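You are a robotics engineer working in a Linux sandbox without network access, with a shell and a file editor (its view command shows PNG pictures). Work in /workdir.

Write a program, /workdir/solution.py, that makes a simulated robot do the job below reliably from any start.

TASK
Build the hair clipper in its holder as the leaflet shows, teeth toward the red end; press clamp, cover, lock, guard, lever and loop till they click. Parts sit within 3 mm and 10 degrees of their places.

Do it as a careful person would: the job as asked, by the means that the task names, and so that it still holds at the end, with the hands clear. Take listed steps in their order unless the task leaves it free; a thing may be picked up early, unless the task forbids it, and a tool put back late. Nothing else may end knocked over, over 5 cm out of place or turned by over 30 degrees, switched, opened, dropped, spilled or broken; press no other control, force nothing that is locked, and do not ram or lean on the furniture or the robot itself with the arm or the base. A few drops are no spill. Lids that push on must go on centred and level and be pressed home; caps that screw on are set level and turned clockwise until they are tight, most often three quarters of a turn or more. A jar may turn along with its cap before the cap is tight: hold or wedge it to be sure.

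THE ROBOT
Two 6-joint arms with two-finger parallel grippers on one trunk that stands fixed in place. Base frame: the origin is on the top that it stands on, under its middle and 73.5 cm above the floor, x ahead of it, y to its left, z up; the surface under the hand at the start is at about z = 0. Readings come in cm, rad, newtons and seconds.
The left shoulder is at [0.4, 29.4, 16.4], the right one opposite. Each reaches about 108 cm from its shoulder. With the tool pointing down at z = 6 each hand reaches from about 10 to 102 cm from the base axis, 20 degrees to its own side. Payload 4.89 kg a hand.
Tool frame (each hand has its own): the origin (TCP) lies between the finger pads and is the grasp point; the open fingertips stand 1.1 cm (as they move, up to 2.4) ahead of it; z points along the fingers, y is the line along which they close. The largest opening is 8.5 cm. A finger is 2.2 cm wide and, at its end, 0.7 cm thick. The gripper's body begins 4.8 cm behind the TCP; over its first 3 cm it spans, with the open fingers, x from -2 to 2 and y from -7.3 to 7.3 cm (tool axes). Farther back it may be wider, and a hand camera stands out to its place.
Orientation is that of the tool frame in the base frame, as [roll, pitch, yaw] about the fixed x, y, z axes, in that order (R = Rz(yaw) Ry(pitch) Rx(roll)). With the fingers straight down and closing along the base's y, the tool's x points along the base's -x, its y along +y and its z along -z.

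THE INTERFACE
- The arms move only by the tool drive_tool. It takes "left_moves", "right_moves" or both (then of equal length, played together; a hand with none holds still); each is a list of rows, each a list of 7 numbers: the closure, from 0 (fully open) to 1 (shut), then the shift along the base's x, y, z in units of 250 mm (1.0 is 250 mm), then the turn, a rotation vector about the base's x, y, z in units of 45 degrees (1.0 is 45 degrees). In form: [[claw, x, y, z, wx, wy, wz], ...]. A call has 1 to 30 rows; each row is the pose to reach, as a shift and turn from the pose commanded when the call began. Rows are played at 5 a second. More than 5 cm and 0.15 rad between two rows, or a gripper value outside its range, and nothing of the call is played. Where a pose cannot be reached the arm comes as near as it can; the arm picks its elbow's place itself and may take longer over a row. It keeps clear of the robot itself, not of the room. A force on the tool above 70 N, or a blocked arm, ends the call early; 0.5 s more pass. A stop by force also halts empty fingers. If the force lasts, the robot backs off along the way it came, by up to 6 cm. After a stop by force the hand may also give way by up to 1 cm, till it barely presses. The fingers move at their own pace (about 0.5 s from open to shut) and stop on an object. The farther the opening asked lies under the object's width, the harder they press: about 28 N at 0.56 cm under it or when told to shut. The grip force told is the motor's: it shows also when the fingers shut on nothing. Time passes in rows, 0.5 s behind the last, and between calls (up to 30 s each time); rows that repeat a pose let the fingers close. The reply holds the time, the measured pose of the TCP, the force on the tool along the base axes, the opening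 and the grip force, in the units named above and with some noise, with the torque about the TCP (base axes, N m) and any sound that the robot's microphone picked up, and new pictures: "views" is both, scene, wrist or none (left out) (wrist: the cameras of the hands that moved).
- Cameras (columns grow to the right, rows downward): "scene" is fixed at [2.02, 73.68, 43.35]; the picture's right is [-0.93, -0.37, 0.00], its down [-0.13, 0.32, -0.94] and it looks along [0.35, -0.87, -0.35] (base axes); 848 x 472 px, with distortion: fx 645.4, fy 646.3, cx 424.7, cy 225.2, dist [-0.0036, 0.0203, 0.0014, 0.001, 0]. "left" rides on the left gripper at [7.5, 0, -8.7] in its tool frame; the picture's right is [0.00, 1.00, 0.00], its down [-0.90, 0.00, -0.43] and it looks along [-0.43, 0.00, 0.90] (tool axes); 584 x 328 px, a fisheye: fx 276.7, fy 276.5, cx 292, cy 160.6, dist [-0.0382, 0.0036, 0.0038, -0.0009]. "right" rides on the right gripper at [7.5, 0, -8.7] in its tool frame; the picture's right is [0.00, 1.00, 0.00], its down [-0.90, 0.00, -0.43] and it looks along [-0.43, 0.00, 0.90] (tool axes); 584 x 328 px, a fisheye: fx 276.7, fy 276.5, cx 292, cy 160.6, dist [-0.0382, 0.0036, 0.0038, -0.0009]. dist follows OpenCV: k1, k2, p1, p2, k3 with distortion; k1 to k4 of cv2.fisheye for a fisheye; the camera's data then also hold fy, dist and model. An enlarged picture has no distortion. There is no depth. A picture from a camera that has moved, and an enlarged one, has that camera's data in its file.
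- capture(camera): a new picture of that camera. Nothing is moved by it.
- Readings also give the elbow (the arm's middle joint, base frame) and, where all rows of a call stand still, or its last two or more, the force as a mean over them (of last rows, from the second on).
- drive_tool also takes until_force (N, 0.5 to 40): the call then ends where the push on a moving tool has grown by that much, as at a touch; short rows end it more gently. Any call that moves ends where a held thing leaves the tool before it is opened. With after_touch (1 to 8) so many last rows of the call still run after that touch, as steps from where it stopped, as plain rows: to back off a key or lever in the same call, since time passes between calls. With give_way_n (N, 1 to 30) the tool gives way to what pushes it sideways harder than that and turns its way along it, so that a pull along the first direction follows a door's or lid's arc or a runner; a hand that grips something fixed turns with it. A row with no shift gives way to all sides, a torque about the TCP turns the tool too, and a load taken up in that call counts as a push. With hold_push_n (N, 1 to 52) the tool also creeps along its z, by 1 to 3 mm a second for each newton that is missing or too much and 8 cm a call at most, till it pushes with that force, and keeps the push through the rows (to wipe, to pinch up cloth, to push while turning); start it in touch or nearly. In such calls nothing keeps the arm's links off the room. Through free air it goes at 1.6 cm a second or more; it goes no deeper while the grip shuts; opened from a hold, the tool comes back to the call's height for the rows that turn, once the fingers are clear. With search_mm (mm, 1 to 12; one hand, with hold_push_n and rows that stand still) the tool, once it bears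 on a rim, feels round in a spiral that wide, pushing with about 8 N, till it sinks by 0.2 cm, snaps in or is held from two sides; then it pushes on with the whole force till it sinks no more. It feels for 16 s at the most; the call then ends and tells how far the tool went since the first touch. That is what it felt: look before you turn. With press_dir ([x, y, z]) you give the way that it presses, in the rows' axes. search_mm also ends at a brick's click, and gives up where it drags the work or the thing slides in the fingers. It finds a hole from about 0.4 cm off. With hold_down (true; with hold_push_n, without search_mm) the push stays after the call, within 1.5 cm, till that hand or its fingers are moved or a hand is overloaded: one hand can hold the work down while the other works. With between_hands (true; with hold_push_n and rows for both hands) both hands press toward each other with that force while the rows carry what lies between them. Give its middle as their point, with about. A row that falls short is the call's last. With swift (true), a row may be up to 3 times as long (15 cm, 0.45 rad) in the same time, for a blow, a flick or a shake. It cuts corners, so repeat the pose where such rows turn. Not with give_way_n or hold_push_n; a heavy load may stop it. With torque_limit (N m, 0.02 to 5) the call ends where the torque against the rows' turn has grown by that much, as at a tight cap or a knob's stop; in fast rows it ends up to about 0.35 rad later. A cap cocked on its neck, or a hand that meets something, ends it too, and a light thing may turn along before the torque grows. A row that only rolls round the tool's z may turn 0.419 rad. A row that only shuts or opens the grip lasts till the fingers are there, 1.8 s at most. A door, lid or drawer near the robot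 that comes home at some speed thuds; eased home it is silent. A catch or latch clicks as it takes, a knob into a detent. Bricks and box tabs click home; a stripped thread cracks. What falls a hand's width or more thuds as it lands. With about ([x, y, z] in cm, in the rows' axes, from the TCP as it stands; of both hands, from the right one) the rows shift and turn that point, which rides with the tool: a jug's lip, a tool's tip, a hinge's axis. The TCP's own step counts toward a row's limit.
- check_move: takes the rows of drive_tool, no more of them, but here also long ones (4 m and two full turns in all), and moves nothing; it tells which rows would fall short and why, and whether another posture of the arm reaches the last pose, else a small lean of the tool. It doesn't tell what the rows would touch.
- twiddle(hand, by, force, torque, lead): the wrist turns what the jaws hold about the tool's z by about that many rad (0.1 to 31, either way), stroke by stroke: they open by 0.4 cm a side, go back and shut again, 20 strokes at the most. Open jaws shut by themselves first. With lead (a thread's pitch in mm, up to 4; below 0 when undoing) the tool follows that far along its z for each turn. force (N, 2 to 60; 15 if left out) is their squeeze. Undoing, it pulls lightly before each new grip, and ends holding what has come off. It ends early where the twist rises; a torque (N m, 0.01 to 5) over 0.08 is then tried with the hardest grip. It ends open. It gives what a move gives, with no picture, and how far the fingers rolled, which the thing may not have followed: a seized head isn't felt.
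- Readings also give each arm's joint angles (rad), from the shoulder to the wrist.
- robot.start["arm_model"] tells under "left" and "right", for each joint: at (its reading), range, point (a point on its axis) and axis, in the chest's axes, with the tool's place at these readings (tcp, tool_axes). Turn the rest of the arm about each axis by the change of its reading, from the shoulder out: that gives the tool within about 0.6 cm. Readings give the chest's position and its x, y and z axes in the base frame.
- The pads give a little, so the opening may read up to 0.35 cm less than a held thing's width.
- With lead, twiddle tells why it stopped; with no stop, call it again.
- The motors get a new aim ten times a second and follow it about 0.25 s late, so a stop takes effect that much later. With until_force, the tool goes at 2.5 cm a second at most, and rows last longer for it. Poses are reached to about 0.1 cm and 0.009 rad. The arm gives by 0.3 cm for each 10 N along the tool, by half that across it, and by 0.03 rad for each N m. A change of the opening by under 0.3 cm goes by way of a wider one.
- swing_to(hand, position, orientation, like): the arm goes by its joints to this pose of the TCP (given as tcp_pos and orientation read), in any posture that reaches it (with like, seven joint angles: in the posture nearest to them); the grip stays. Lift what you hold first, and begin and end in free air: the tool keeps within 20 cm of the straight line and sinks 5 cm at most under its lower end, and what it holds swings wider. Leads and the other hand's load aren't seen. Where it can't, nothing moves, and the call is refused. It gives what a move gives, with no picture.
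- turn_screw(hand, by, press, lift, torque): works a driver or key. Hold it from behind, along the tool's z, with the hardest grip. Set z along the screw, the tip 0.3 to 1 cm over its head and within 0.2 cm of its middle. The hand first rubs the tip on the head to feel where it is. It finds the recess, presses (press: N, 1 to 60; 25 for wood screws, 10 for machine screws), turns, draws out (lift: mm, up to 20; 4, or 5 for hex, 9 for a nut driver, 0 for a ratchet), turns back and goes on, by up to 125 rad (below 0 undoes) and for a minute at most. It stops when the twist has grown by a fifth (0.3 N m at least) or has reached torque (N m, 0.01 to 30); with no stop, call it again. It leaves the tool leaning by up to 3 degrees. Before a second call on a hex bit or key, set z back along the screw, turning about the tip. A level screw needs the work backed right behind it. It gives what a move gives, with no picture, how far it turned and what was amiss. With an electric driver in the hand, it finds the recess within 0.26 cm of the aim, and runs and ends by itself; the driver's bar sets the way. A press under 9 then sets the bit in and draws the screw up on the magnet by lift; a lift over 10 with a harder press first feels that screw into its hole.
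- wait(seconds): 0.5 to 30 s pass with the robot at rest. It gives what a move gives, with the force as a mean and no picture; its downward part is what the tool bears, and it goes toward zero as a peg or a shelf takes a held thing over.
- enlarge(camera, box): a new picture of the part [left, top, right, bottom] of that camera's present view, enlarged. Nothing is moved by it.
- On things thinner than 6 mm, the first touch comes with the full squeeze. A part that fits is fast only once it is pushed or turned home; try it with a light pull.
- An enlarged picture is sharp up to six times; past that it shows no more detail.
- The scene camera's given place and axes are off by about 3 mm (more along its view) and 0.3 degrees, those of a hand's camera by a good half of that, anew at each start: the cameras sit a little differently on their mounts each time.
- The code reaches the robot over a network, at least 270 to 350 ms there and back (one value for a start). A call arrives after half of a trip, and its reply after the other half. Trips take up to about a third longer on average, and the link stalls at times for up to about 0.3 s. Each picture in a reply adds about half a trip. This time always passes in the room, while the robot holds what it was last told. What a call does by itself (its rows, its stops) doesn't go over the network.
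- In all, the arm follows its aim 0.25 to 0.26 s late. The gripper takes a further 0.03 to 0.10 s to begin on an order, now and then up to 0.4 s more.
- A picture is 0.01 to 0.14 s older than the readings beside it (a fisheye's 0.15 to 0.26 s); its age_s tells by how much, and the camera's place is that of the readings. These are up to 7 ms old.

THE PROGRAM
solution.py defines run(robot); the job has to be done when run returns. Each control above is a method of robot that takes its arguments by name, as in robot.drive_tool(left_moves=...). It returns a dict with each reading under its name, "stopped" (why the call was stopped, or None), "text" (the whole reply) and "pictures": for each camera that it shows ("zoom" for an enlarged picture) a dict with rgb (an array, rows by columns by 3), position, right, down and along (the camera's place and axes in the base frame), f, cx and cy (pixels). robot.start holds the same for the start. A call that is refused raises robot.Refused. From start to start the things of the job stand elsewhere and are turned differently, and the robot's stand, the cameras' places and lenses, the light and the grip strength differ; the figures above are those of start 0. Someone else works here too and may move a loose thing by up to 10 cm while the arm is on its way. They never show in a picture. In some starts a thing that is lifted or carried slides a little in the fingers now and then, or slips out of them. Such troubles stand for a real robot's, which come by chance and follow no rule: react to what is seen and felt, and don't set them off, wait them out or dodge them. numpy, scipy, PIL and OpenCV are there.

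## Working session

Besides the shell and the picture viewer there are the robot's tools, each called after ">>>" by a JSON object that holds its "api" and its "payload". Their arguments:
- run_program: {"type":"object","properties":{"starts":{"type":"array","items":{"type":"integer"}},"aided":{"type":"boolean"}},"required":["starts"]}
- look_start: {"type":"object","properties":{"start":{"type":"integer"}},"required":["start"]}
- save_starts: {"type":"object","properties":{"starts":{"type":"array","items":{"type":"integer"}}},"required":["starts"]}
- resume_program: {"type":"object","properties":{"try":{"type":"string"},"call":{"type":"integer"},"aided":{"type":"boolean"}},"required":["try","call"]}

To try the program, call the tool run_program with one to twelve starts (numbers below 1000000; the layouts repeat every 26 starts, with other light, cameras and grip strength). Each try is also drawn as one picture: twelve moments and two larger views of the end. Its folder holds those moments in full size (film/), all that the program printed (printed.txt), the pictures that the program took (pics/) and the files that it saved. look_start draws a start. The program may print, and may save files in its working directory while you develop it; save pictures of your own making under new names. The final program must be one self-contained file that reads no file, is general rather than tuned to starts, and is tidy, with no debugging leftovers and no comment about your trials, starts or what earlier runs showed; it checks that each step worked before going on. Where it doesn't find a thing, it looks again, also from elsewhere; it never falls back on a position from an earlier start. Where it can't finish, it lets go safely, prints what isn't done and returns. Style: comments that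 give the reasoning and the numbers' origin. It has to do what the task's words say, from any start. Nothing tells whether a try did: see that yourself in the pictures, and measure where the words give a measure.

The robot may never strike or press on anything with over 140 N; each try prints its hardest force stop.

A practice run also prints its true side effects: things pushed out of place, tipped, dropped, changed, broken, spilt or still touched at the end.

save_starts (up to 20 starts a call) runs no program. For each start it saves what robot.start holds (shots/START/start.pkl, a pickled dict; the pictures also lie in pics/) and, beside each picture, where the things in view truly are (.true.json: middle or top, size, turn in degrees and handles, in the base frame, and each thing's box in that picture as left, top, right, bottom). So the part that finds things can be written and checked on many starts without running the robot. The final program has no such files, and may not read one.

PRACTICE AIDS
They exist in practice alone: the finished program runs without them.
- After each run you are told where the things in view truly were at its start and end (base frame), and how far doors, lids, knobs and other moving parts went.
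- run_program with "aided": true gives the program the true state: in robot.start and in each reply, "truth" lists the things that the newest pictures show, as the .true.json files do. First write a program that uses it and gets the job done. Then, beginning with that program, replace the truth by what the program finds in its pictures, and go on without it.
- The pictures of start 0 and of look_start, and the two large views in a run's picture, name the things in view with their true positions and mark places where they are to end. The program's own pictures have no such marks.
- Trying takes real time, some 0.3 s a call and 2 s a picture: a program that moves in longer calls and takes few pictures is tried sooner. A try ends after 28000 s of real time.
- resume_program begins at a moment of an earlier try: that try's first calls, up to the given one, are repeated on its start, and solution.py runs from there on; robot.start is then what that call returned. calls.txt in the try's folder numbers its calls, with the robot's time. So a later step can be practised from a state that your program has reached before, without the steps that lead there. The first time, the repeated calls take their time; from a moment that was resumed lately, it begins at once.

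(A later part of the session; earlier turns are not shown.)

View /workdir/runs/045_start171/film.png

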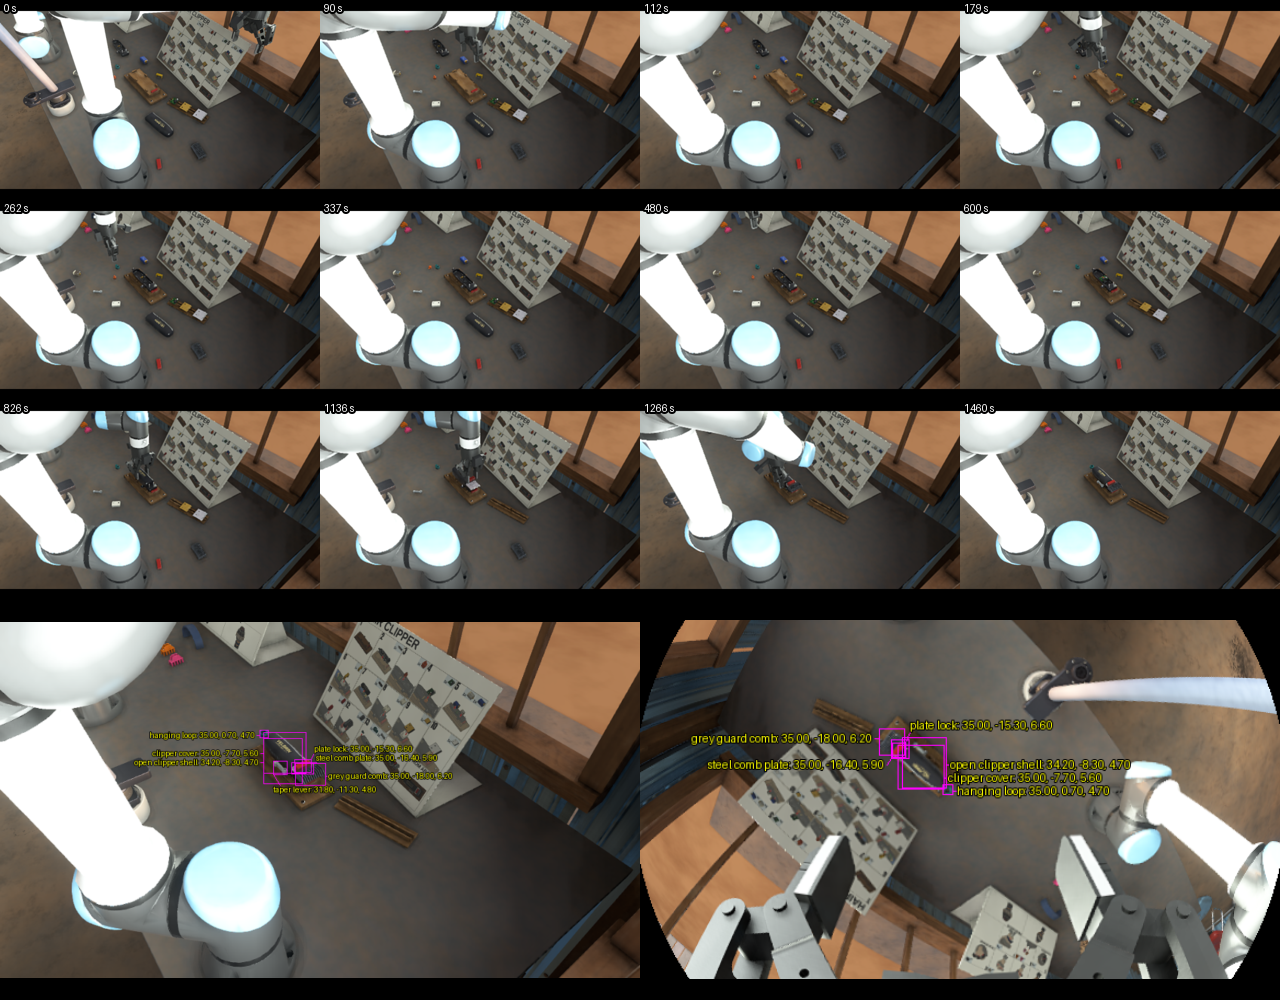

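```bash
cd /workdir && sed -n 1,420p solution.py
```

```text
"""Builds the hair clipper in its holder, in the order of the leaflet.

Lengths are cm, angles degrees unless a name says otherwise. Each thing has a frame of its
own with z up from its foot and x toward the teeth of the finished clipper. The hand's frame
is the tool's turned upright: y along the closing line, z up, the camera on its -x side.
"""
from contextlib import suppress

import cv2
import numpy as np
from scipy import ndimage
from scipy.spatial import ConvexHull
from scipy.spatial.transform import Rotation


# ---------------------------------------------------------------- poses

def pose(x=0.0, y=0.0, z=0.0, yaw=0.0):
    """4x4 pose of an upright thing; cm and degrees."""
    T = np.eye(4)
    c, s = np.cos(np.radians(yaw)), np.sin(np.radians(yaw))
    T[:2, :2] = [[c, -s], [s, c]]
    T[:3, 3] = x, y, z
    return T


def pitch(angle):
    """A turn about y."""
    return twist([0, 0, 0, 0, np.radians(angle), 0])


def twist(v):
    """4x4 pose from a shift (cm) and a rotation vector (rad)."""
    T = np.eye(4)
    T[:3, :3] = Rotation.from_rotvec(v[3:]).as_matrix()
    T[:3, 3] = v[:3]
    return T


def untwist(T):
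    return np.r_[T[:3, 3], Rotation.from_matrix(T[:3, :3]).as_rotvec()]


def inv(T):
    return np.linalg.inv(T)


def apply(T, points):
    return np.asarray(points, float) @ T[:3, :3].T + T[:3, 3]


def yaw_of(T):
    return np.degrees(np.arctan2(T[1, 0] - T[0, 1], T[0, 0] + T[1, 1]))


def upright(T):
    return T[2, 2] > 0.99


def wrap(angle, period=360.0):
    return (angle + period / 2) % period - period / 2


def unit(v):
    return v / (np.linalg.norm(v, axis=-1, keepdims=True) + 1e-12)


# ---------------------------------------------------------------- shapes

CREASE, OUTLINE, MARK = 0, 1, 2
UP, DOWN = np.array([0, 0, 1.0]), np.array([0, 0, -1.0])


class Shape:
    """A thing as the cameras see it: edges to look for, and convex solids that hide them.

    An edge lies between two faces and may be rounded. A CREASE shows whenever one of
    its faces does, an OUTLINE only where the surface turns away, a MARK lies in a face.
    """

    def __init__(self, spacing):
        self.spacing = spacing
        self.edges = []
        self.solids = []
        self.corners = []

    def edge(self, a, b, n1, n2, radius=0.0, kind=CREASE):
        self.edges.append(np.r_[a, b, n1, n2, radius, kind, self.spacing])

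    def prism(self, outline, z0, z1, radius=0.0, smooth=False, creases=True, frame=None,
              edges="top side foot", solid=True):
        """The counter-clockwise outline drawn out from z0 to z1, its edges rounded by radius."""
        M = np.eye(3) if frame is None else np.array(frame, float).T
        P = np.array(outline, float)
        along = unit(np.roll(P, -1, 0) - P)
        out = np.c_[along[:, 1], -along[:, 0]]
        before = np.roll(out, 1, 0)
        core = P - radius * (out + before) / (1 + (out * before).sum(1))[:, None]
        up, kind = M[:, 2], CREASE if creases else OUTLINE
        for i in range(len(P)):
            a, b, n = core[i], core[(i + 1) % len(P)], M @ np.r_[out[i], 0]
            if "top" in edges:
                self.edge(M @ np.r_[a, z1 - radius], M @ np.r_[b, z1 - radius], n, up, radius, kind)
            if "foot" in edges:
                self.edge(M @ np.r_[a, z0 + radius], M @ np.r_[b, z0 + radius], n, -up, radius, kind)
            if "side" in edges:
                self.edge(M @ np.r_[a, z0 + radius], M @ np.r_[a, z1 - radius], n, M @ np.r_[before[i], 0],
                          radius, OUTLINE if smooth else kind)
        if solid:
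            normals = np.vstack([np.c_[out, np.zeros(len(P))], [0, 0, 1], [0, 0, -1]])
            self.solids.append((normals @ M.T, np.r_[(out * P).sum(1), z1, -z0] - 0.45 * radius - 0.01))
            self.corners.append(np.vstack([np.c_[P, np.full(len(P), z)] for z in (z0, z1)]) @ M.T)

    def box(self, x0, x1, y0, y1, z0, z1, radius=0.0, **options):
        (x0, x1), (y0, y1) = sorted((x0, x1)), sorted((y0, y1))
        self.prism([(x0, y0), (x1, y0), (x1, y1), (x0, y1)], z0, z1, radius, **options)

    def rod(self, x, y, r, z0, z1, radius=0.0, **options):
        self.prism(circle(x, y, r), z0, z1, radius, smooth=True, **options)

    def loft(self, rings):
        """A smooth skin over counter-clockwise rings, from the bottom up; only its outline shows."""
        R = np.array(rings, float)
        faces = unit(np.cross(np.roll(R, -1, 1)[:-1] - R[1:], np.roll(R, -1, 1)[1:] - R[:-1]))
        faces = np.concatenate([np.tile([0, 0, -1.0], (1, R.shape[1], 1)), faces,
                                np.tile([0, 0, 1.0], (1, R.shape[1], 1))])
        for k, i in np.ndindex(R.shape[:2]):
            self.edge(R[k, i], R[k, (i + 1) % R.shape[1]], faces[k, i], faces[k + 1, i], kind=OUTLINE)
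            if k:
                self.edge(R[k - 1, i], R[k, i], faces[k, i - 1], faces[k, i], kind=OUTLINE)
        self.corners.append(R.reshape(-1, 3))

    def mark(self, points, normal=(0, 0, 1), closed=True):
        P = np.array(points, float)
        for i in range(len(P) - (not closed)):
            self.edge(P[i], P[(i + 1) % len(P)], normal, normal, 0.0, MARK)

    def hole(self, x, y, r, z, normal=(0, 0, 1)):
        self.mark(np.c_[circle(x, y, r), np.full(20, z)], normal)

    def finish(self):
        """Spreads points along the edges."""
        E = np.array(self.edges)
        count = np.maximum(1, np.round(np.linalg.norm(E[:, 3:6] - E[:, :3], axis=1) / E[:, 14])).astype(int)
        E, share = np.repeat(E, count, axis=0), np.concatenate([(np.arange(n) + 0.5) / n for n in count])
        self.points = E[:, :3] + (E[:, 3:6] - E[:, :3]) * share[:, None]
        self.tangents = unit(E[:, 3:6] - E[:, :3])
        self.n1, self.n2, self.radius, self.kind = E[:, 6:9], E[:, 9:12], E[:, 12], E[:, 13]
        self.hull = np.vstack(self.corners)
        self.middle = (self.hull.min(0) + self.hull.max(0)) / 2
        self.reach = np.linalg.norm(self.hull - self.middle, axis=1).max()
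        cells = (np.array(list(np.ndindex(11, 11, 5))) - [5, 5, 2]) / [11, 11, 5]
        grid = self.middle + np.ptp(self.hull, axis=0) * cells
        self.inner = grid[np.any([(grid @ normals.T < offsets).all(1) for normals, offsets in self.solids], axis=0)]
        return self

    def pivot(self, T):
        """A level frame at the middle of the shape at T."""
        return pose(*apply(T, self.middle), yaw_of(T))

    def stance(self, T):
        """T shifted to stand on the table with its middle over the origin."""
        return pose(*-apply(T, self.middle)[:2], -apply(T, self.hull)[:, 2].min()) @ T

    def tumbled(self):
        """Its stances on a side, on an end and upside down: on faces of its hull that have its weight over them."""
        centre, faces = self.inner.mean(0), ConvexHull(self.hull).equations
        heights = -faces @ np.r_[centre, 1]
        feet = centre + heights[:, None] * faces[:, :3]
        stable = (np.c_[feet, np.ones(len(feet))] @ faces.T < 1e-3).all(1)
        for down in [(0, 0, 1), (0, 1, 0), (0, -1, 0), (1, 0, 0), (-1, 0, 0)]:
            k = np.argmax(stable * (faces[:, :3] @ down))
            # Nothing comes to rest with its weight three times as high as it need be.
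            if faces[k, :3] @ down > 0.8 and (down[2] or heights[k] < 3 * heights.min()):
                axis = unit(np.cross(faces[k, :3], [1e-6, 0, -1]))
                yield self.stance(twist(np.r_[0, 0, 0, axis * np.arccos(np.clip(-faces[k, 2], -1, 1))]))

    def hides(self, points, eye):
        """Which points (own frame) have one of the solids between them and the eye."""
        ray = eye - points
        start = points + 0.03 * unit(ray)
        hidden = np.zeros(len(points), bool)
        for normals, offsets in self.solids:
            room, speed = offsets - start @ normals.T, ray @ normals.T
            t = room / np.where(np.abs(speed) < 1e-9, 1e-9, speed)
            enter = np.where(speed <= -1e-9, t, 0).max(1)
            leave = np.where(speed > -1e-9, t, 1).min(1)
            hidden |= np.maximum(enter, 0) < leave
        return hidden

    def facing(self, eye):
        """The points as an eye (own frame) sees them on the rounded edges, and which of them face it."""
        view = unit(eye - self.points)
        front1, front2 = (self.n1 * view).sum(1) > 0.02, (self.n2 * view).sum(1) > 0.02
        between = unit(self.n1 + self.n2)
        grazing = unit(np.cross(self.tangents, view))
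        grazing *= np.sign((grazing * between).sum(1))[:, None]
        outline = front1 != front2
        points = self.points + self.radius[:, None] * np.where(outline[:, None], grazing, between)
        return points, outline | (front1 & front2 & (self.kind != OUTLINE))


def circle(x, y, r, n=20):
    a = np.arange(n) * 2 * np.pi / n
    r = r / np.cos(np.pi / n)
    return np.c_[x + r * np.cos(a), y + r * np.sin(a)]


ALONG_X = [(0, 0, 1), (0, -1, 0), (1, 0, 0)]    # outline in (z, -y), drawn out along x
ALONG_Y = [(1, 0, 0), (0, 0, 1), (0, -1, 0)]    # outline in (x, z), drawn out along -y


# ---------------------------------------------------------------- the things
# All sizes were measured on the things themselves, in enlarged pictures from several sides.

# Half of the line where shell and cover meet, outside and inside, and half of the head; (x, y).
RIM = np.array([(-7.06, 0), (-7.01, .91), (-6.77, 1.42), (-6.23, 1.77), (-5.51, 2.0), (-4.5, 2.11), (-3, 2.24),
                (-1.5, 2.27), (0, 2.27), (1, 2.26), (2, 2.18), (3.5, 2.1), (4.5, 2.15), (5.2, 2.2), (5.71, 2.13),
                (5.89, 1.85), (5.87, 0)])
RIM_INSIDE = np.array([(-6.74, 0), (-6.72, .81), (-6.53, 1.22), (-6.08, 1.5), (-5.46, 1.7), (-4.5, 1.8), (-3, 1.93),
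                       (-1.5, 1.97), (0, 1.97), (1, 1.96), (2, 1.88), (3.5, 1.79), (4.5, 1.85), (5.2, 1.88),
                       (5.51, 1.76), (5.64, 1.3), (5.66, 0)])
HEAD = np.array([(5.85, 1.62), (5.96, 2.03), (6.38, 2.23), (7, 2.25), (7.71, 2.21), (8.26, 2.09), (8.59, 1.69),
                 (8.64, 1.0)])
# The shell's ribs as (x0, x1, y0, y1, top); one with y0 > 0 has a twin on the other side.
RIBS = [(-6.34, -6.1, -.7, .7, 1.0), (-3.74, -2.15, 1.35, 1.59, 1.0), (-1.2, -.95, -.8, .8, 1.2),
        (-.29, 0, -.5, .5, .71), (.36, 1.05, .65, .84, .71), (1.3, 1.59, -.5, .5, .71), (2.04, 2.29, -.79, .79, .91),
        (2.95, 4.54, 1.24, 1.65, 1.0), (5.2, 5.44, .7, 1.3, .91), (-5.04, -4.65, 1.56, 1.72, 2.0),
        (5.15, 5.54, 1.66, 1.82, 2.0)]


def mirrored(half):
    return np.vstack([half * [1, -1], half[::-1]])


def holder_shape():
    s = Shape(0.3)
    s.box(-11.48, 11.48, -4.48, 4.48, 0, 1.175, 0.09)
    s.box(-9.18, 8.36, -2.97, 2.97, 1.1, 2.975, 0.09, edges="top side")
    s.box(7.48, 8.28, -1.57, 1.57, 2.9, 3.86, 0.04, edges="top side")
    s.box(-9.08, -8.38, -1.15, 1.15, 2.9, 3.64, 0.04, edges="top side")
    for side in (1, -1):
        for x in (5.6, -2.8):
            s.box(x - 0.67, x + 0.67, side * 2.36, side * 2.95, 2.9, 3.87, 0.04, edges="top side")
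        for x in (10.4, -10.4):
            s.rod(x, side * 3.3, 0.4, 1.15, 1.35, 0.02, edges="top")
    return s.finish()


def shell_shape():
    s = Shape(0.15)
    for side in (1, -1):
        outer, inner = RIM * [1, side], RIM_INSIDE * [1, side]
        for line in (outer, inner):
            s.mark(np.c_[line, np.full(len(line), 1.61)], closed=False)
        corners = [0, 1, 3, 5, 8, 11, 13, 15, 16]
        for i, j in zip(corners, corners[1:]):
            s.prism(np.array([outer[i], inner[i], inner[j], outer[j]])[::side], 0.1, 1.57, edges="")
        s.rod(-0.15, side * 1.15, 0.275, 0.4, 1.47, 0.02, edges="top side")
        s.rod(-0.15, side * 1.15, 0.148, 1.47, 2.04, 0.1, creases=False, edges="top side")
        s.rod(7.05, side * 1.1, 0.195, 1.6, 3.49, 0.18, creases=False, edges="top side")
    s.prism(mirrored(HEAD), 0.1, 1.61, 0.05, smooth=True, edges="top")
    s.box(-6.5, 6, -1.8, 1.8, 0, 0.3, edges="")
    for x0, x1, y0, y1, top in RIBS:
        for side in (1, -1)[:1 + (y0 > 0)]:
            s.box(x0, x1, side * y0, side * y1, 0.35, top, 0.04, edges="top")
    for x0, x1, y0, y1 in ((-8.63, -6.9, -0.67, 0.67), (3.78, 5.12, -3.68, -2.0)):     # the tabs for loop and lever
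        s.box(x0, x1, y0, y1, 0.82, 1.21, 0.1, creases=False)
        s.mark([(x0 + 0.1, y0 + 0.1, 1.21), (x1 - 0.1, y0 + 0.1, 1.21), (x1 - 0.1, y1 - 0.1, 1.21),
                (x0 + 0.1, y1 - 0.1, 1.21)])
    s.spacing = 0.06    # their pins are what matters
    for x, y in ((-8.0, 0), (4.45, -3.05)):
        s.rod(x, y, 0.195, 1.21, 1.94, 0.18, creases=False, edges="top side")
    return s.finish()


def cover_shape():
    s = Shape(0.15)
    rim = mirrored(RIM[1:-1])
    levels = [(0, 1, 0, 0), (.97, .98, .02, .02), (1.36, .955, .19, .22), (1.69, .87, .53, .46), (1.96, .4, 1.0, .75)]
    s.loft([np.c_[np.interp(rim[:, 0], [-7.2, -4.5, 4.5, 6.1], [tail - 7.2, 0.3 * tail - 4.5, 4.5, 6.1 - front]),
                  rim[:, 1] * width, np.full(len(rim), z)] for z, width, tail, front in levels])
    # Its outline is dark on dark, so the label and the straight strokes of the maker's name count too.
    marks = [[(-3.75, -.9), (2.25, -.9), (2.25, .9), (-3.75, .9)],
             [(-3.27, .69), (-2.99, -.11), (-2.8, -.11), (-2.52, .69), (-2.69, .69), (-2.9, .04), (-3.09, .69)]]
    marks += [[(x, -.11), (x + .17, -.11), (x + .17, .69), (x, .69)] for x in (-2.45, -1.68, -.98, -.15, .7, 1.0, 1.54)]
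    marks += [[(x, y), (x + .45, y), (x + .45, y + .14), (x, y + .14)]
              for x, y in ((-2.28, -.11), (-2.28, .23), (-2.28, .55), (-1.51, -.11))]
    for outline in marks:
        s.mark(np.c_[outline, np.full(len(outline), 1.99)])
    s.prism(mirrored(np.array([(-6.85, .85), (-6.1, 1.6), (-4.5, 1.95), (5.7, 1.95)])), 0.05, 1.3, edges="")
    s.box(-6.1, 5.3, -1.5, 1.5, 1.3, 1.75, edges="")
    return s.finish()


def slider_shape():
    s = Shape(0.07)
    s.box(-0.6, 0.6, -0.6, 0.6, 0, 1.0, 0.1)
    s.rod(0, 0, 0.3, 0.95, 1.82, 0.15, edges="top side")
    return s.finish()


def board_shape():
    s = Shape(0.1)
    s.box(-1.3, 1.3, -1.6, 1.6, 0, 0.16, 0.01, edges="top")
    s.hole(0, 0, 0.38, 0.16)
    for side in (1, -1):
        s.hole(-0.8, side * 1.15, 0.206, 0.16)
    s.box(0.51, 1.24, -1.08, 0.29, 0.16, 1.06, 0.02)
    s.rod(0.885, 0.9, 0.3, 0.16, 0.97, 0.03, edges="top side")
    for x, y in ((-0.95, 0), (-0.95, 0.4), (-0.95, -0.4), (-0.05, 1.02), (-0.05, -1.02)):
        s.box(x - 0.15, x + 0.15, y - 0.08, y + 0.08, 0.16, 0.22, edges="top", solid=False)
    return s.finish()


def motor_shape():
    s = Shape(0.1)
    section = mirrored(np.array([(0, .79), (.44, 1.12), (.9, 1.19), (1.36, 1.12), (1.8, .79)]))
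    s.prism(section, -0.91, 1.39, 0.02, smooth=True, frame=ALONG_X)
    s.prism(section, -1.39, -0.91, 0.02, smooth=True, frame=ALONG_X, edges="side foot")
    s.rod(0.88, 0, 0.4, 1.49, 1.79, 0.02, frame=ALONG_X)
    return s.finish()


def battery_shape():
    s = Shape(0.12)
    s.box(-2.39, 2.39, -1.3, 1.3, 0, 1.9, 0.45, creases=False)
    s.box(1.8, 2.4, -0.74, 0.74, 0.5, 1.92, 0.05)
    return s.finish()


def clamp_shape():
    s = Shape(0.1)
    s.box(-0.6, 0.6, -1.575, 1.575, 1.28, 1.62, 0.09)
    for side in (1, -1):
        s.box(-0.6, 0.6, side * 1.26, side * 1.575, 0, 1.35, 0.09, edges="side foot")
    return s.finish()


def pinned_shape(x0, x1, half_width, height, teeth=0.0):
    """The block and the two plates: a slab with a hole for each of the head's pins."""
    s = Shape(0.1)
    s.box(x0, x1, -half_width, half_width, 0, height, 0.02, edges="top" if teeth else "top side foot")
    for side in (1, -1):
        s.hole(0, side * 1.1, 0.255, height)
        s.hole(0, side * 1.1, 0.255, 0, DOWN)
    if teeth:
        s.box(x1, x1 + teeth, 0.05 - half_width, half_width - 0.05, 0, height - 0.08, edges="")
    return s.finish()


def lock_shape():
    s = Shape(0.1)
    s.box(-0.7, 0.7, -1.7, 1.7, 0, 0.98, 0.1)
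    for side in (1, -1):    # the seam between its two halves
        s.mark([(side * 0.69, -1.6, 0.5), (side * 0.69, 1.6, 0.5)], (side, 0, 0), closed=False)
        s.mark([(-0.6, side * 1.69, 0.5), (0.6, side * 1.69, 0.5)], (0, side, 0), closed=False)
        s.hole(0, side * 1.1, 0.25, 0, DOWN)
    return s.finish()


def guard_shape():
    s = Shape(0.1)
    s.box(-1.79, -0.49, -2.64, 2.64, 0.8, 1.1, 0.06, edges="top side")
    s.mark([(-1.76, -2.32, 0.8), (-0.49, -2.32, 0.8), (-0.49, 2.32, 0.8), (-1.76, 2.32, 0.8)], DOWN)
    for side in (1, -1):
        s.box(-1.79, 0.2, side * 2.32, side * 2.64, 0, 1.0, 0.06, edges="side foot")
    fin = [(0.55, 0.6), (0.55, 0.05), (1.1, 0.05), (1.72, 0.61), (0.92, 1.68), (-0.48, 1.71), (-1.65, 1.2)]
    for side in (1, -1):
        s.mark([(x, side * 2.63, z) for x, z in fin], (0, side, 0), closed=False)
    s.spacing = 0.45    # else the many long edges of the fins outvote the few that run across
    for y in 0.51 * np.arange(-5, 6):
        s.prism(fin[2:] + [(-1.65, 0.9)], y - 0.08, y + 0.08, frame=ALONG_Y, edges="")
        for (x0, z0), (x1, z1) in zip(fin[1:], fin[2:]):
            s.mark([(x0, y - 0.08, z0), (x1, y - 0.08, z1), (x1, y + 0.08, z1), (x0, y + 0.08, z0)],
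                   unit(np.array([z1 - z0, 0, x0 - x1])))
    return s.finish()


def lever_shape():
    s = Shape(0.1)
    s.rod(0, 0, 0.596, 0, 0.86, 0.09)
    s.hole(0, 0, 0.235, 0.86)
    s.hole(0, 0, 0.235, 0, DOWN)
    s.box(-3.3, -0.4, -0.39, 0.195, 0, 0.84, 0.1)
    s.box(-3.4, -2.71, -0.77, 0.2, 0, 1.05, 0.15)
    return s.finish()


def loop_shape():
    s = Shape(0.1)
    for x, outside, inside in ((0, 0.585, 0.234), (-1.435, 0.99, 0.64)):
        s.rod(x, 0, outside, 0, 0.89, 0.08)
        s.hole(x, 0, inside, 0.89)
        s.hole(x, 0, inside, 0, DOWN)
    return s.finish()


SHELL_IN_HOLDER = pose(-1.26, 0, 3.0)
REST_HEIGHT = 1.4       # the thin parts lie on a ribbed rest


class Part:
    """A part and how it is handled.

    seat: its place in the shell.
    grip: where the fingertips end on it, and what they span there.
    cross: the same for a second grip, to move it out of a tight spot.
    entry: how far over its seat it first meets anything.
    drop: how far over its seat it is let go, where the fingertips would meet the rim first.
    fold: in how many turns it looks the same.
    on_tab: its pin stands on a tab beside the shell, where a few newtons tip the clipper.
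    rolls: by how many quarter turns it can have tumbled and be told from upright, and be stood up again.
    """

    def __init__(self, name, shape, seat, grip, cross, entry, drop=0.0, fold=1, clicks=False, on_rest=False,
                 on_tab=False, rolls=0):
        self.name, self.shape, self.seat, self.grip, self.cross = name, shape, seat, grip, cross
        self.entry, self.drop, self.fold, self.clicks, self.on_rest = entry, drop, fold, clicks, on_rest
        self.on_tab, self.rolls = on_tab, rolls
```

```bash
cd /workdir && sed -n 420,470p solution.py; grep -n "^class \|^def \|    def " solution.py | sed -n 50,200p
```

```text
        self.on_tab, self.rolls = on_tab, rolls
        self.low, self.high = shape.hull.min(0), shape.hull.max(0)
        self.box = self.low + (self.high - self.low) * np.array(list(np.ndindex(5, 2, 2))) / [4, 1, 1]
        # The share of its edges that counts as seeing it. Chance finds fewer of a large part's, and so does a true
        # fit, as the large ones are dark on dark.
        self.enough = min(0.42, 0.25 + 0.35 / shape.reach)
        self.fallen = False     # once it has, it may lie any way up
        self.taken_from = []

    def stances(self):
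        standing = self.shape.stance(pose())
        stances = [standing, pose(z=REST_HEIGHT) @ standing] if self.on_rest else [standing]
        if self.fallen and self.rolls:
            stances += [T for T in self.shape.tumbled() if self.rolls == 2 or T[2, 2] > -0.7]
        return stances


def leaflet_steps():
    """The parts in the leaflet's order."""
    return [
        # Between the holder's side stops and clear of the lever's tab.
        Part("shell", shell_shape(), pose(), (pose(1.2, 0, 0.55), 4.5), (pose(-2, 0, 0.3), 4.5), 0.9),
        # The fingers stand ahead of the board's posts and over the ribs.
        Part("slider", slider_shape(), pose(0.65, 0, 0.38), (pose(0.75, 0, 0.62), 1.2), (pose(0, 0, 0.2), 1.2), 0.35,
             fold=4, rolls=1),
        # Held by its two tall components: it is too thin to be pinched off a table.
        Part("board", board_shape(), pose(0.65, 0, 1.47), (pose(0.7, 0.06, 0.3), 2.28),
             (pose(0.875, -0.4, 0.3, 90), 0.73), 0.75, on_rest=True),
        Part("motor", motor_shape(), pose(3.75, 0, 0.38), (pose(0, 0, 1.0), 2.38), (pose(0.2, 0, 0.3, 90), 3.18), 0.7,
             drop=0.23, rolls=1),
        Part("battery", battery_shape(), pose(-3.65, 0, 0.38), (pose(0.3, 0, 1.05), 2.6), (pose(0, 0, 0.3, 90), 4.8),
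             0.9, drop=0.2, rolls=2),
        Part("clamp", clamp_shape(), pose(3.75, 0, 1.0), (pose(0, 0, 0.85), 3.15), (pose(0, 0, 0.5, 90), 1.2), 1.2,
             fold=2, clicks=True, rolls=2),
        Part("cover", cover_shape(), pose(0, 0, 1.6), (pose(-0.5, 0, 0.3), 4.55), (pose(-2, 0, 0.2), 4.55), 1.0,
             clicks=True),
        Part("block", pinned_shape(-0.9, 1.6, 1.7, 0.9), pose(7.05, 0, 1.6), (pose(0.35, 0, 0.2), 3.4),
             (pose(0.35, 0, 0.15, 90), 2.5), 1.9, rolls=1),
        Part("gold plate", pinned_shape(-0.8, 2.3, 2.0, 0.24, 0.5), pose(7.05, 0, 2.5), (pose(0.6, 0, -0.2), 4.0),
             (pose(1.0, 0, -0.12, 90), 3.6), 1.0, on_rest=True),
        Part("steel plate", pinned_shape(-1.0, 2.7, 2.3, 0.3, 0.5), pose(7.05, 0, 2.75), (pose(0.7, 0, -0.2), 4.6),
             (pose(1.1, 0, -0.12, 90), 4.2), 0.75, on_rest=True),
        Part("lock", lock_shape(), pose(7.05, 0, 3.05), (pose(0.25, 0, 0.25), 3.4), (pose(0, 0, 0.15, 90), 1.4), 0.45,
             fold=2, clicks=True, rolls=2),
        Part("guard", guard_shape(), pose(9.74, 0, 2.43), (pose(-0.6, 0, 0.15), 5.28), (pose(0, 0, 0.2, 90), 3.5), 0.65,
             clicks=True, rolls=2),
        # Held by its ends and at the fingers' very edge, so that they pass the ribs on the cover's side. Crosswise
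        # it is held by the knob: between knob and ring a finger has no room to spare.
        Part("lever", lever_shape(), pose(4.45, -3.05, 1.21), (pose(-1.4, -0.75, 0.2, 90), 4.0),
             (pose(-3.05, -0.285, 0.15), 0.97), 0.75, clicks=True, on_tab=True, rolls=2),
        # Held by the large ring: beside the small one the fingers would meet the shell.
512:    def meet(self, pixels, z):
522:    def scale(self, point):
526:    def inside(self, pixels, margin=3):
529:    def sample(self, pixels):
533:    def edges_of(self, shape, T, hiders=()):
546:    def nearest_edges(self, pixels, normals, reach):
569:def matches(view, shape, T, reach, hiders=()):
580:def settle(misfit, weight, v, spread, tolerance):
593:def fit(view, shape, start, spread, hiders=(), about=None, reaches=(0.2, 0.12, 0.07, 0.05)):
605:        def misfit(u):
611:def scan(view, shape, poses, radius, grain, keep):
650:def apart(shape, A, B):
655:def turned(shape, T, turns):
661:def placings(view, shape, near, radius, turns, keep):
672:def place_of(view, shape, near, radius, turns):
676:def imprint(view, shape, T):
703:def tip_depth(width):
708:class Stopped(Exception):
712:class OutOfReach(Stopped):
716:class Slipped(Stopped):
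720:class Arm:
723:    def __init__(self, robot, name):
734:    def read(self, reply):
745:    def heading(self, T):
750:    def wrist(self, T):
753:    def balls(self, T, opening):
778:    def line(self, A, B, step=4.0):
782:        def at(f):
787:        def steps(a, b):
799:    def rows(self, poses):
803:    def play(self, poses, **options):
821:    def path(self, goals, step=4.0):
827:    def can_reach(self, *goals):
837:    def go(self, *goals, step=4.0, **options):
845:    def trim(self, goal, tolerance=0.04, tries=8):
856:    def fingers(self, opening):
861:    def advance(self, way, force, step=0.15):
870:    def feel_round(self):
875:    def view_of(self, picture):
879:    def look(self):
882:    def look_at(self, point, radius):
901:def gap_between(balls, others):
905:def gap_to(balls, T, ends, section):
918:def gap_to_box(balls, T, low, high):
923:class Room:
926:    def __init__(self, arms):
932:    def rest_pose(self, arm):
936:    def clearance(self, arm, T, opening, load=None, other_at=None):
955:    def ease(self, arm, T):
959:    def route(self, arm, goal, load=None, heights=HEIGHTS):
964:        def raised(T, height, way):
967:        def leaving(T, height):
971:        def spare(T):
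974:        def passable(stops, need):
1006:def log_colours(view, points):
1012:def find_leaflets(views):
1022:    def merits(places, offset):
1045:def find_right_edge(view, base):
1053:def find_holder(view, shape):
1072:def free_table(view, room, balls, solids):
1085:def spots(view, free):
1093:def tones_in(colours):
1099:def tones_of(view, free):
1105:def off_tone(part, tone):
1114:def merit_of(view, tones, part, T, quality):
1124:def sightings(view, free, parts):
1148:def share_out(found, lying):
1150:    def within(part, T, other, U):
1159:def recognised(view, part, before):
1163:    def share(found):
1167:    def support(found):
1178:def contact_first(view, battery, T):
1182:    def goldness(U):
1197:def fingertips(hand, width):
1202:def can_lean(hand):
1208:class Hold:
1214:    def __init__(self, part, arm, turn, crosswise, flip, lean, skew):
1232:    def hand(self, place):
1237:    def approach(self, place):
1244:    def trouble(self, hand, room, boxes):
1257:    def trouble_at(self, place, room, boxes, seat):
1265:    def setting_down(self, leans):
1276:def on_the_rest(part, place):
1280:def holds_of(part, arms):
1286:def best_hold(holds, place, room, boxes, seat, arm_at_work):
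1302:def news(before, after):
1316:def perched(befores, afters, holder_at):
1334:class Pinch(Hold):
1339:    def __init__(self, part, arm, place, spare, section, floor):
1356:def pinches_of(part, arm, section, solids):
1378:class Failed(Exception):
1382:def camera_over(point, yaw, distance):
1388:def spiral(count, step, phase):
1394:class Job:
1395:    def __init__(self, robot):
1415:    def seat_of(self, part):
1418:    def travel(self, goal, heights=HEIGHTS, **options):
1429:    def use(self, arm):
1437:    def survey(self):
1461:    def sweep(self, parts):
1470:    def sight(self, point, radius, parts):
1476:        def doubts(part, T):
1480:        def foreign(T):
1485:    def search(self, part):
1506:    def holder_views(self):
1517:    def calibrate(self):
1534:        def misfit(u):
1551:    def boxes_around(self, part):
1558:    def choose(self, part):
1572:    def lose(self, part, doubt):
1581:    def back_off(self):
1586:    def pick(self, part):
1612:    def take_off_holder(self, part):
1622:        def cost(pinch):
1636:    def recognise(self, part):
1646:    def close_view(self, part, T):
1649:    def grasp(self, part, hold):
1672:    def close_on(self, hold, hand):
1686:    def holding(self, hold):
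1689:    def let_go(self, spare):
1693:    def in_fingers(self, view):
1710:    def free_spots(self, hand, resting, choosy):
1732:    def move_aside(self):
1756:    def site(self, view, built, hiders=()):
1775:    def site_view(self, part, point):
1778:    def seat_seen(self, view, part):
1788:    def lower(self, part, goal):
1792:        def gap():
1795:        def clicked():
1798:        def entered(x, y):
1827:    def insert(self, part):
1852:    def seated(self, part):
1866:    def press_again(self):
1880:    def build_in(self, part):
1900:    def run(self):
1917:def run(robot):
```

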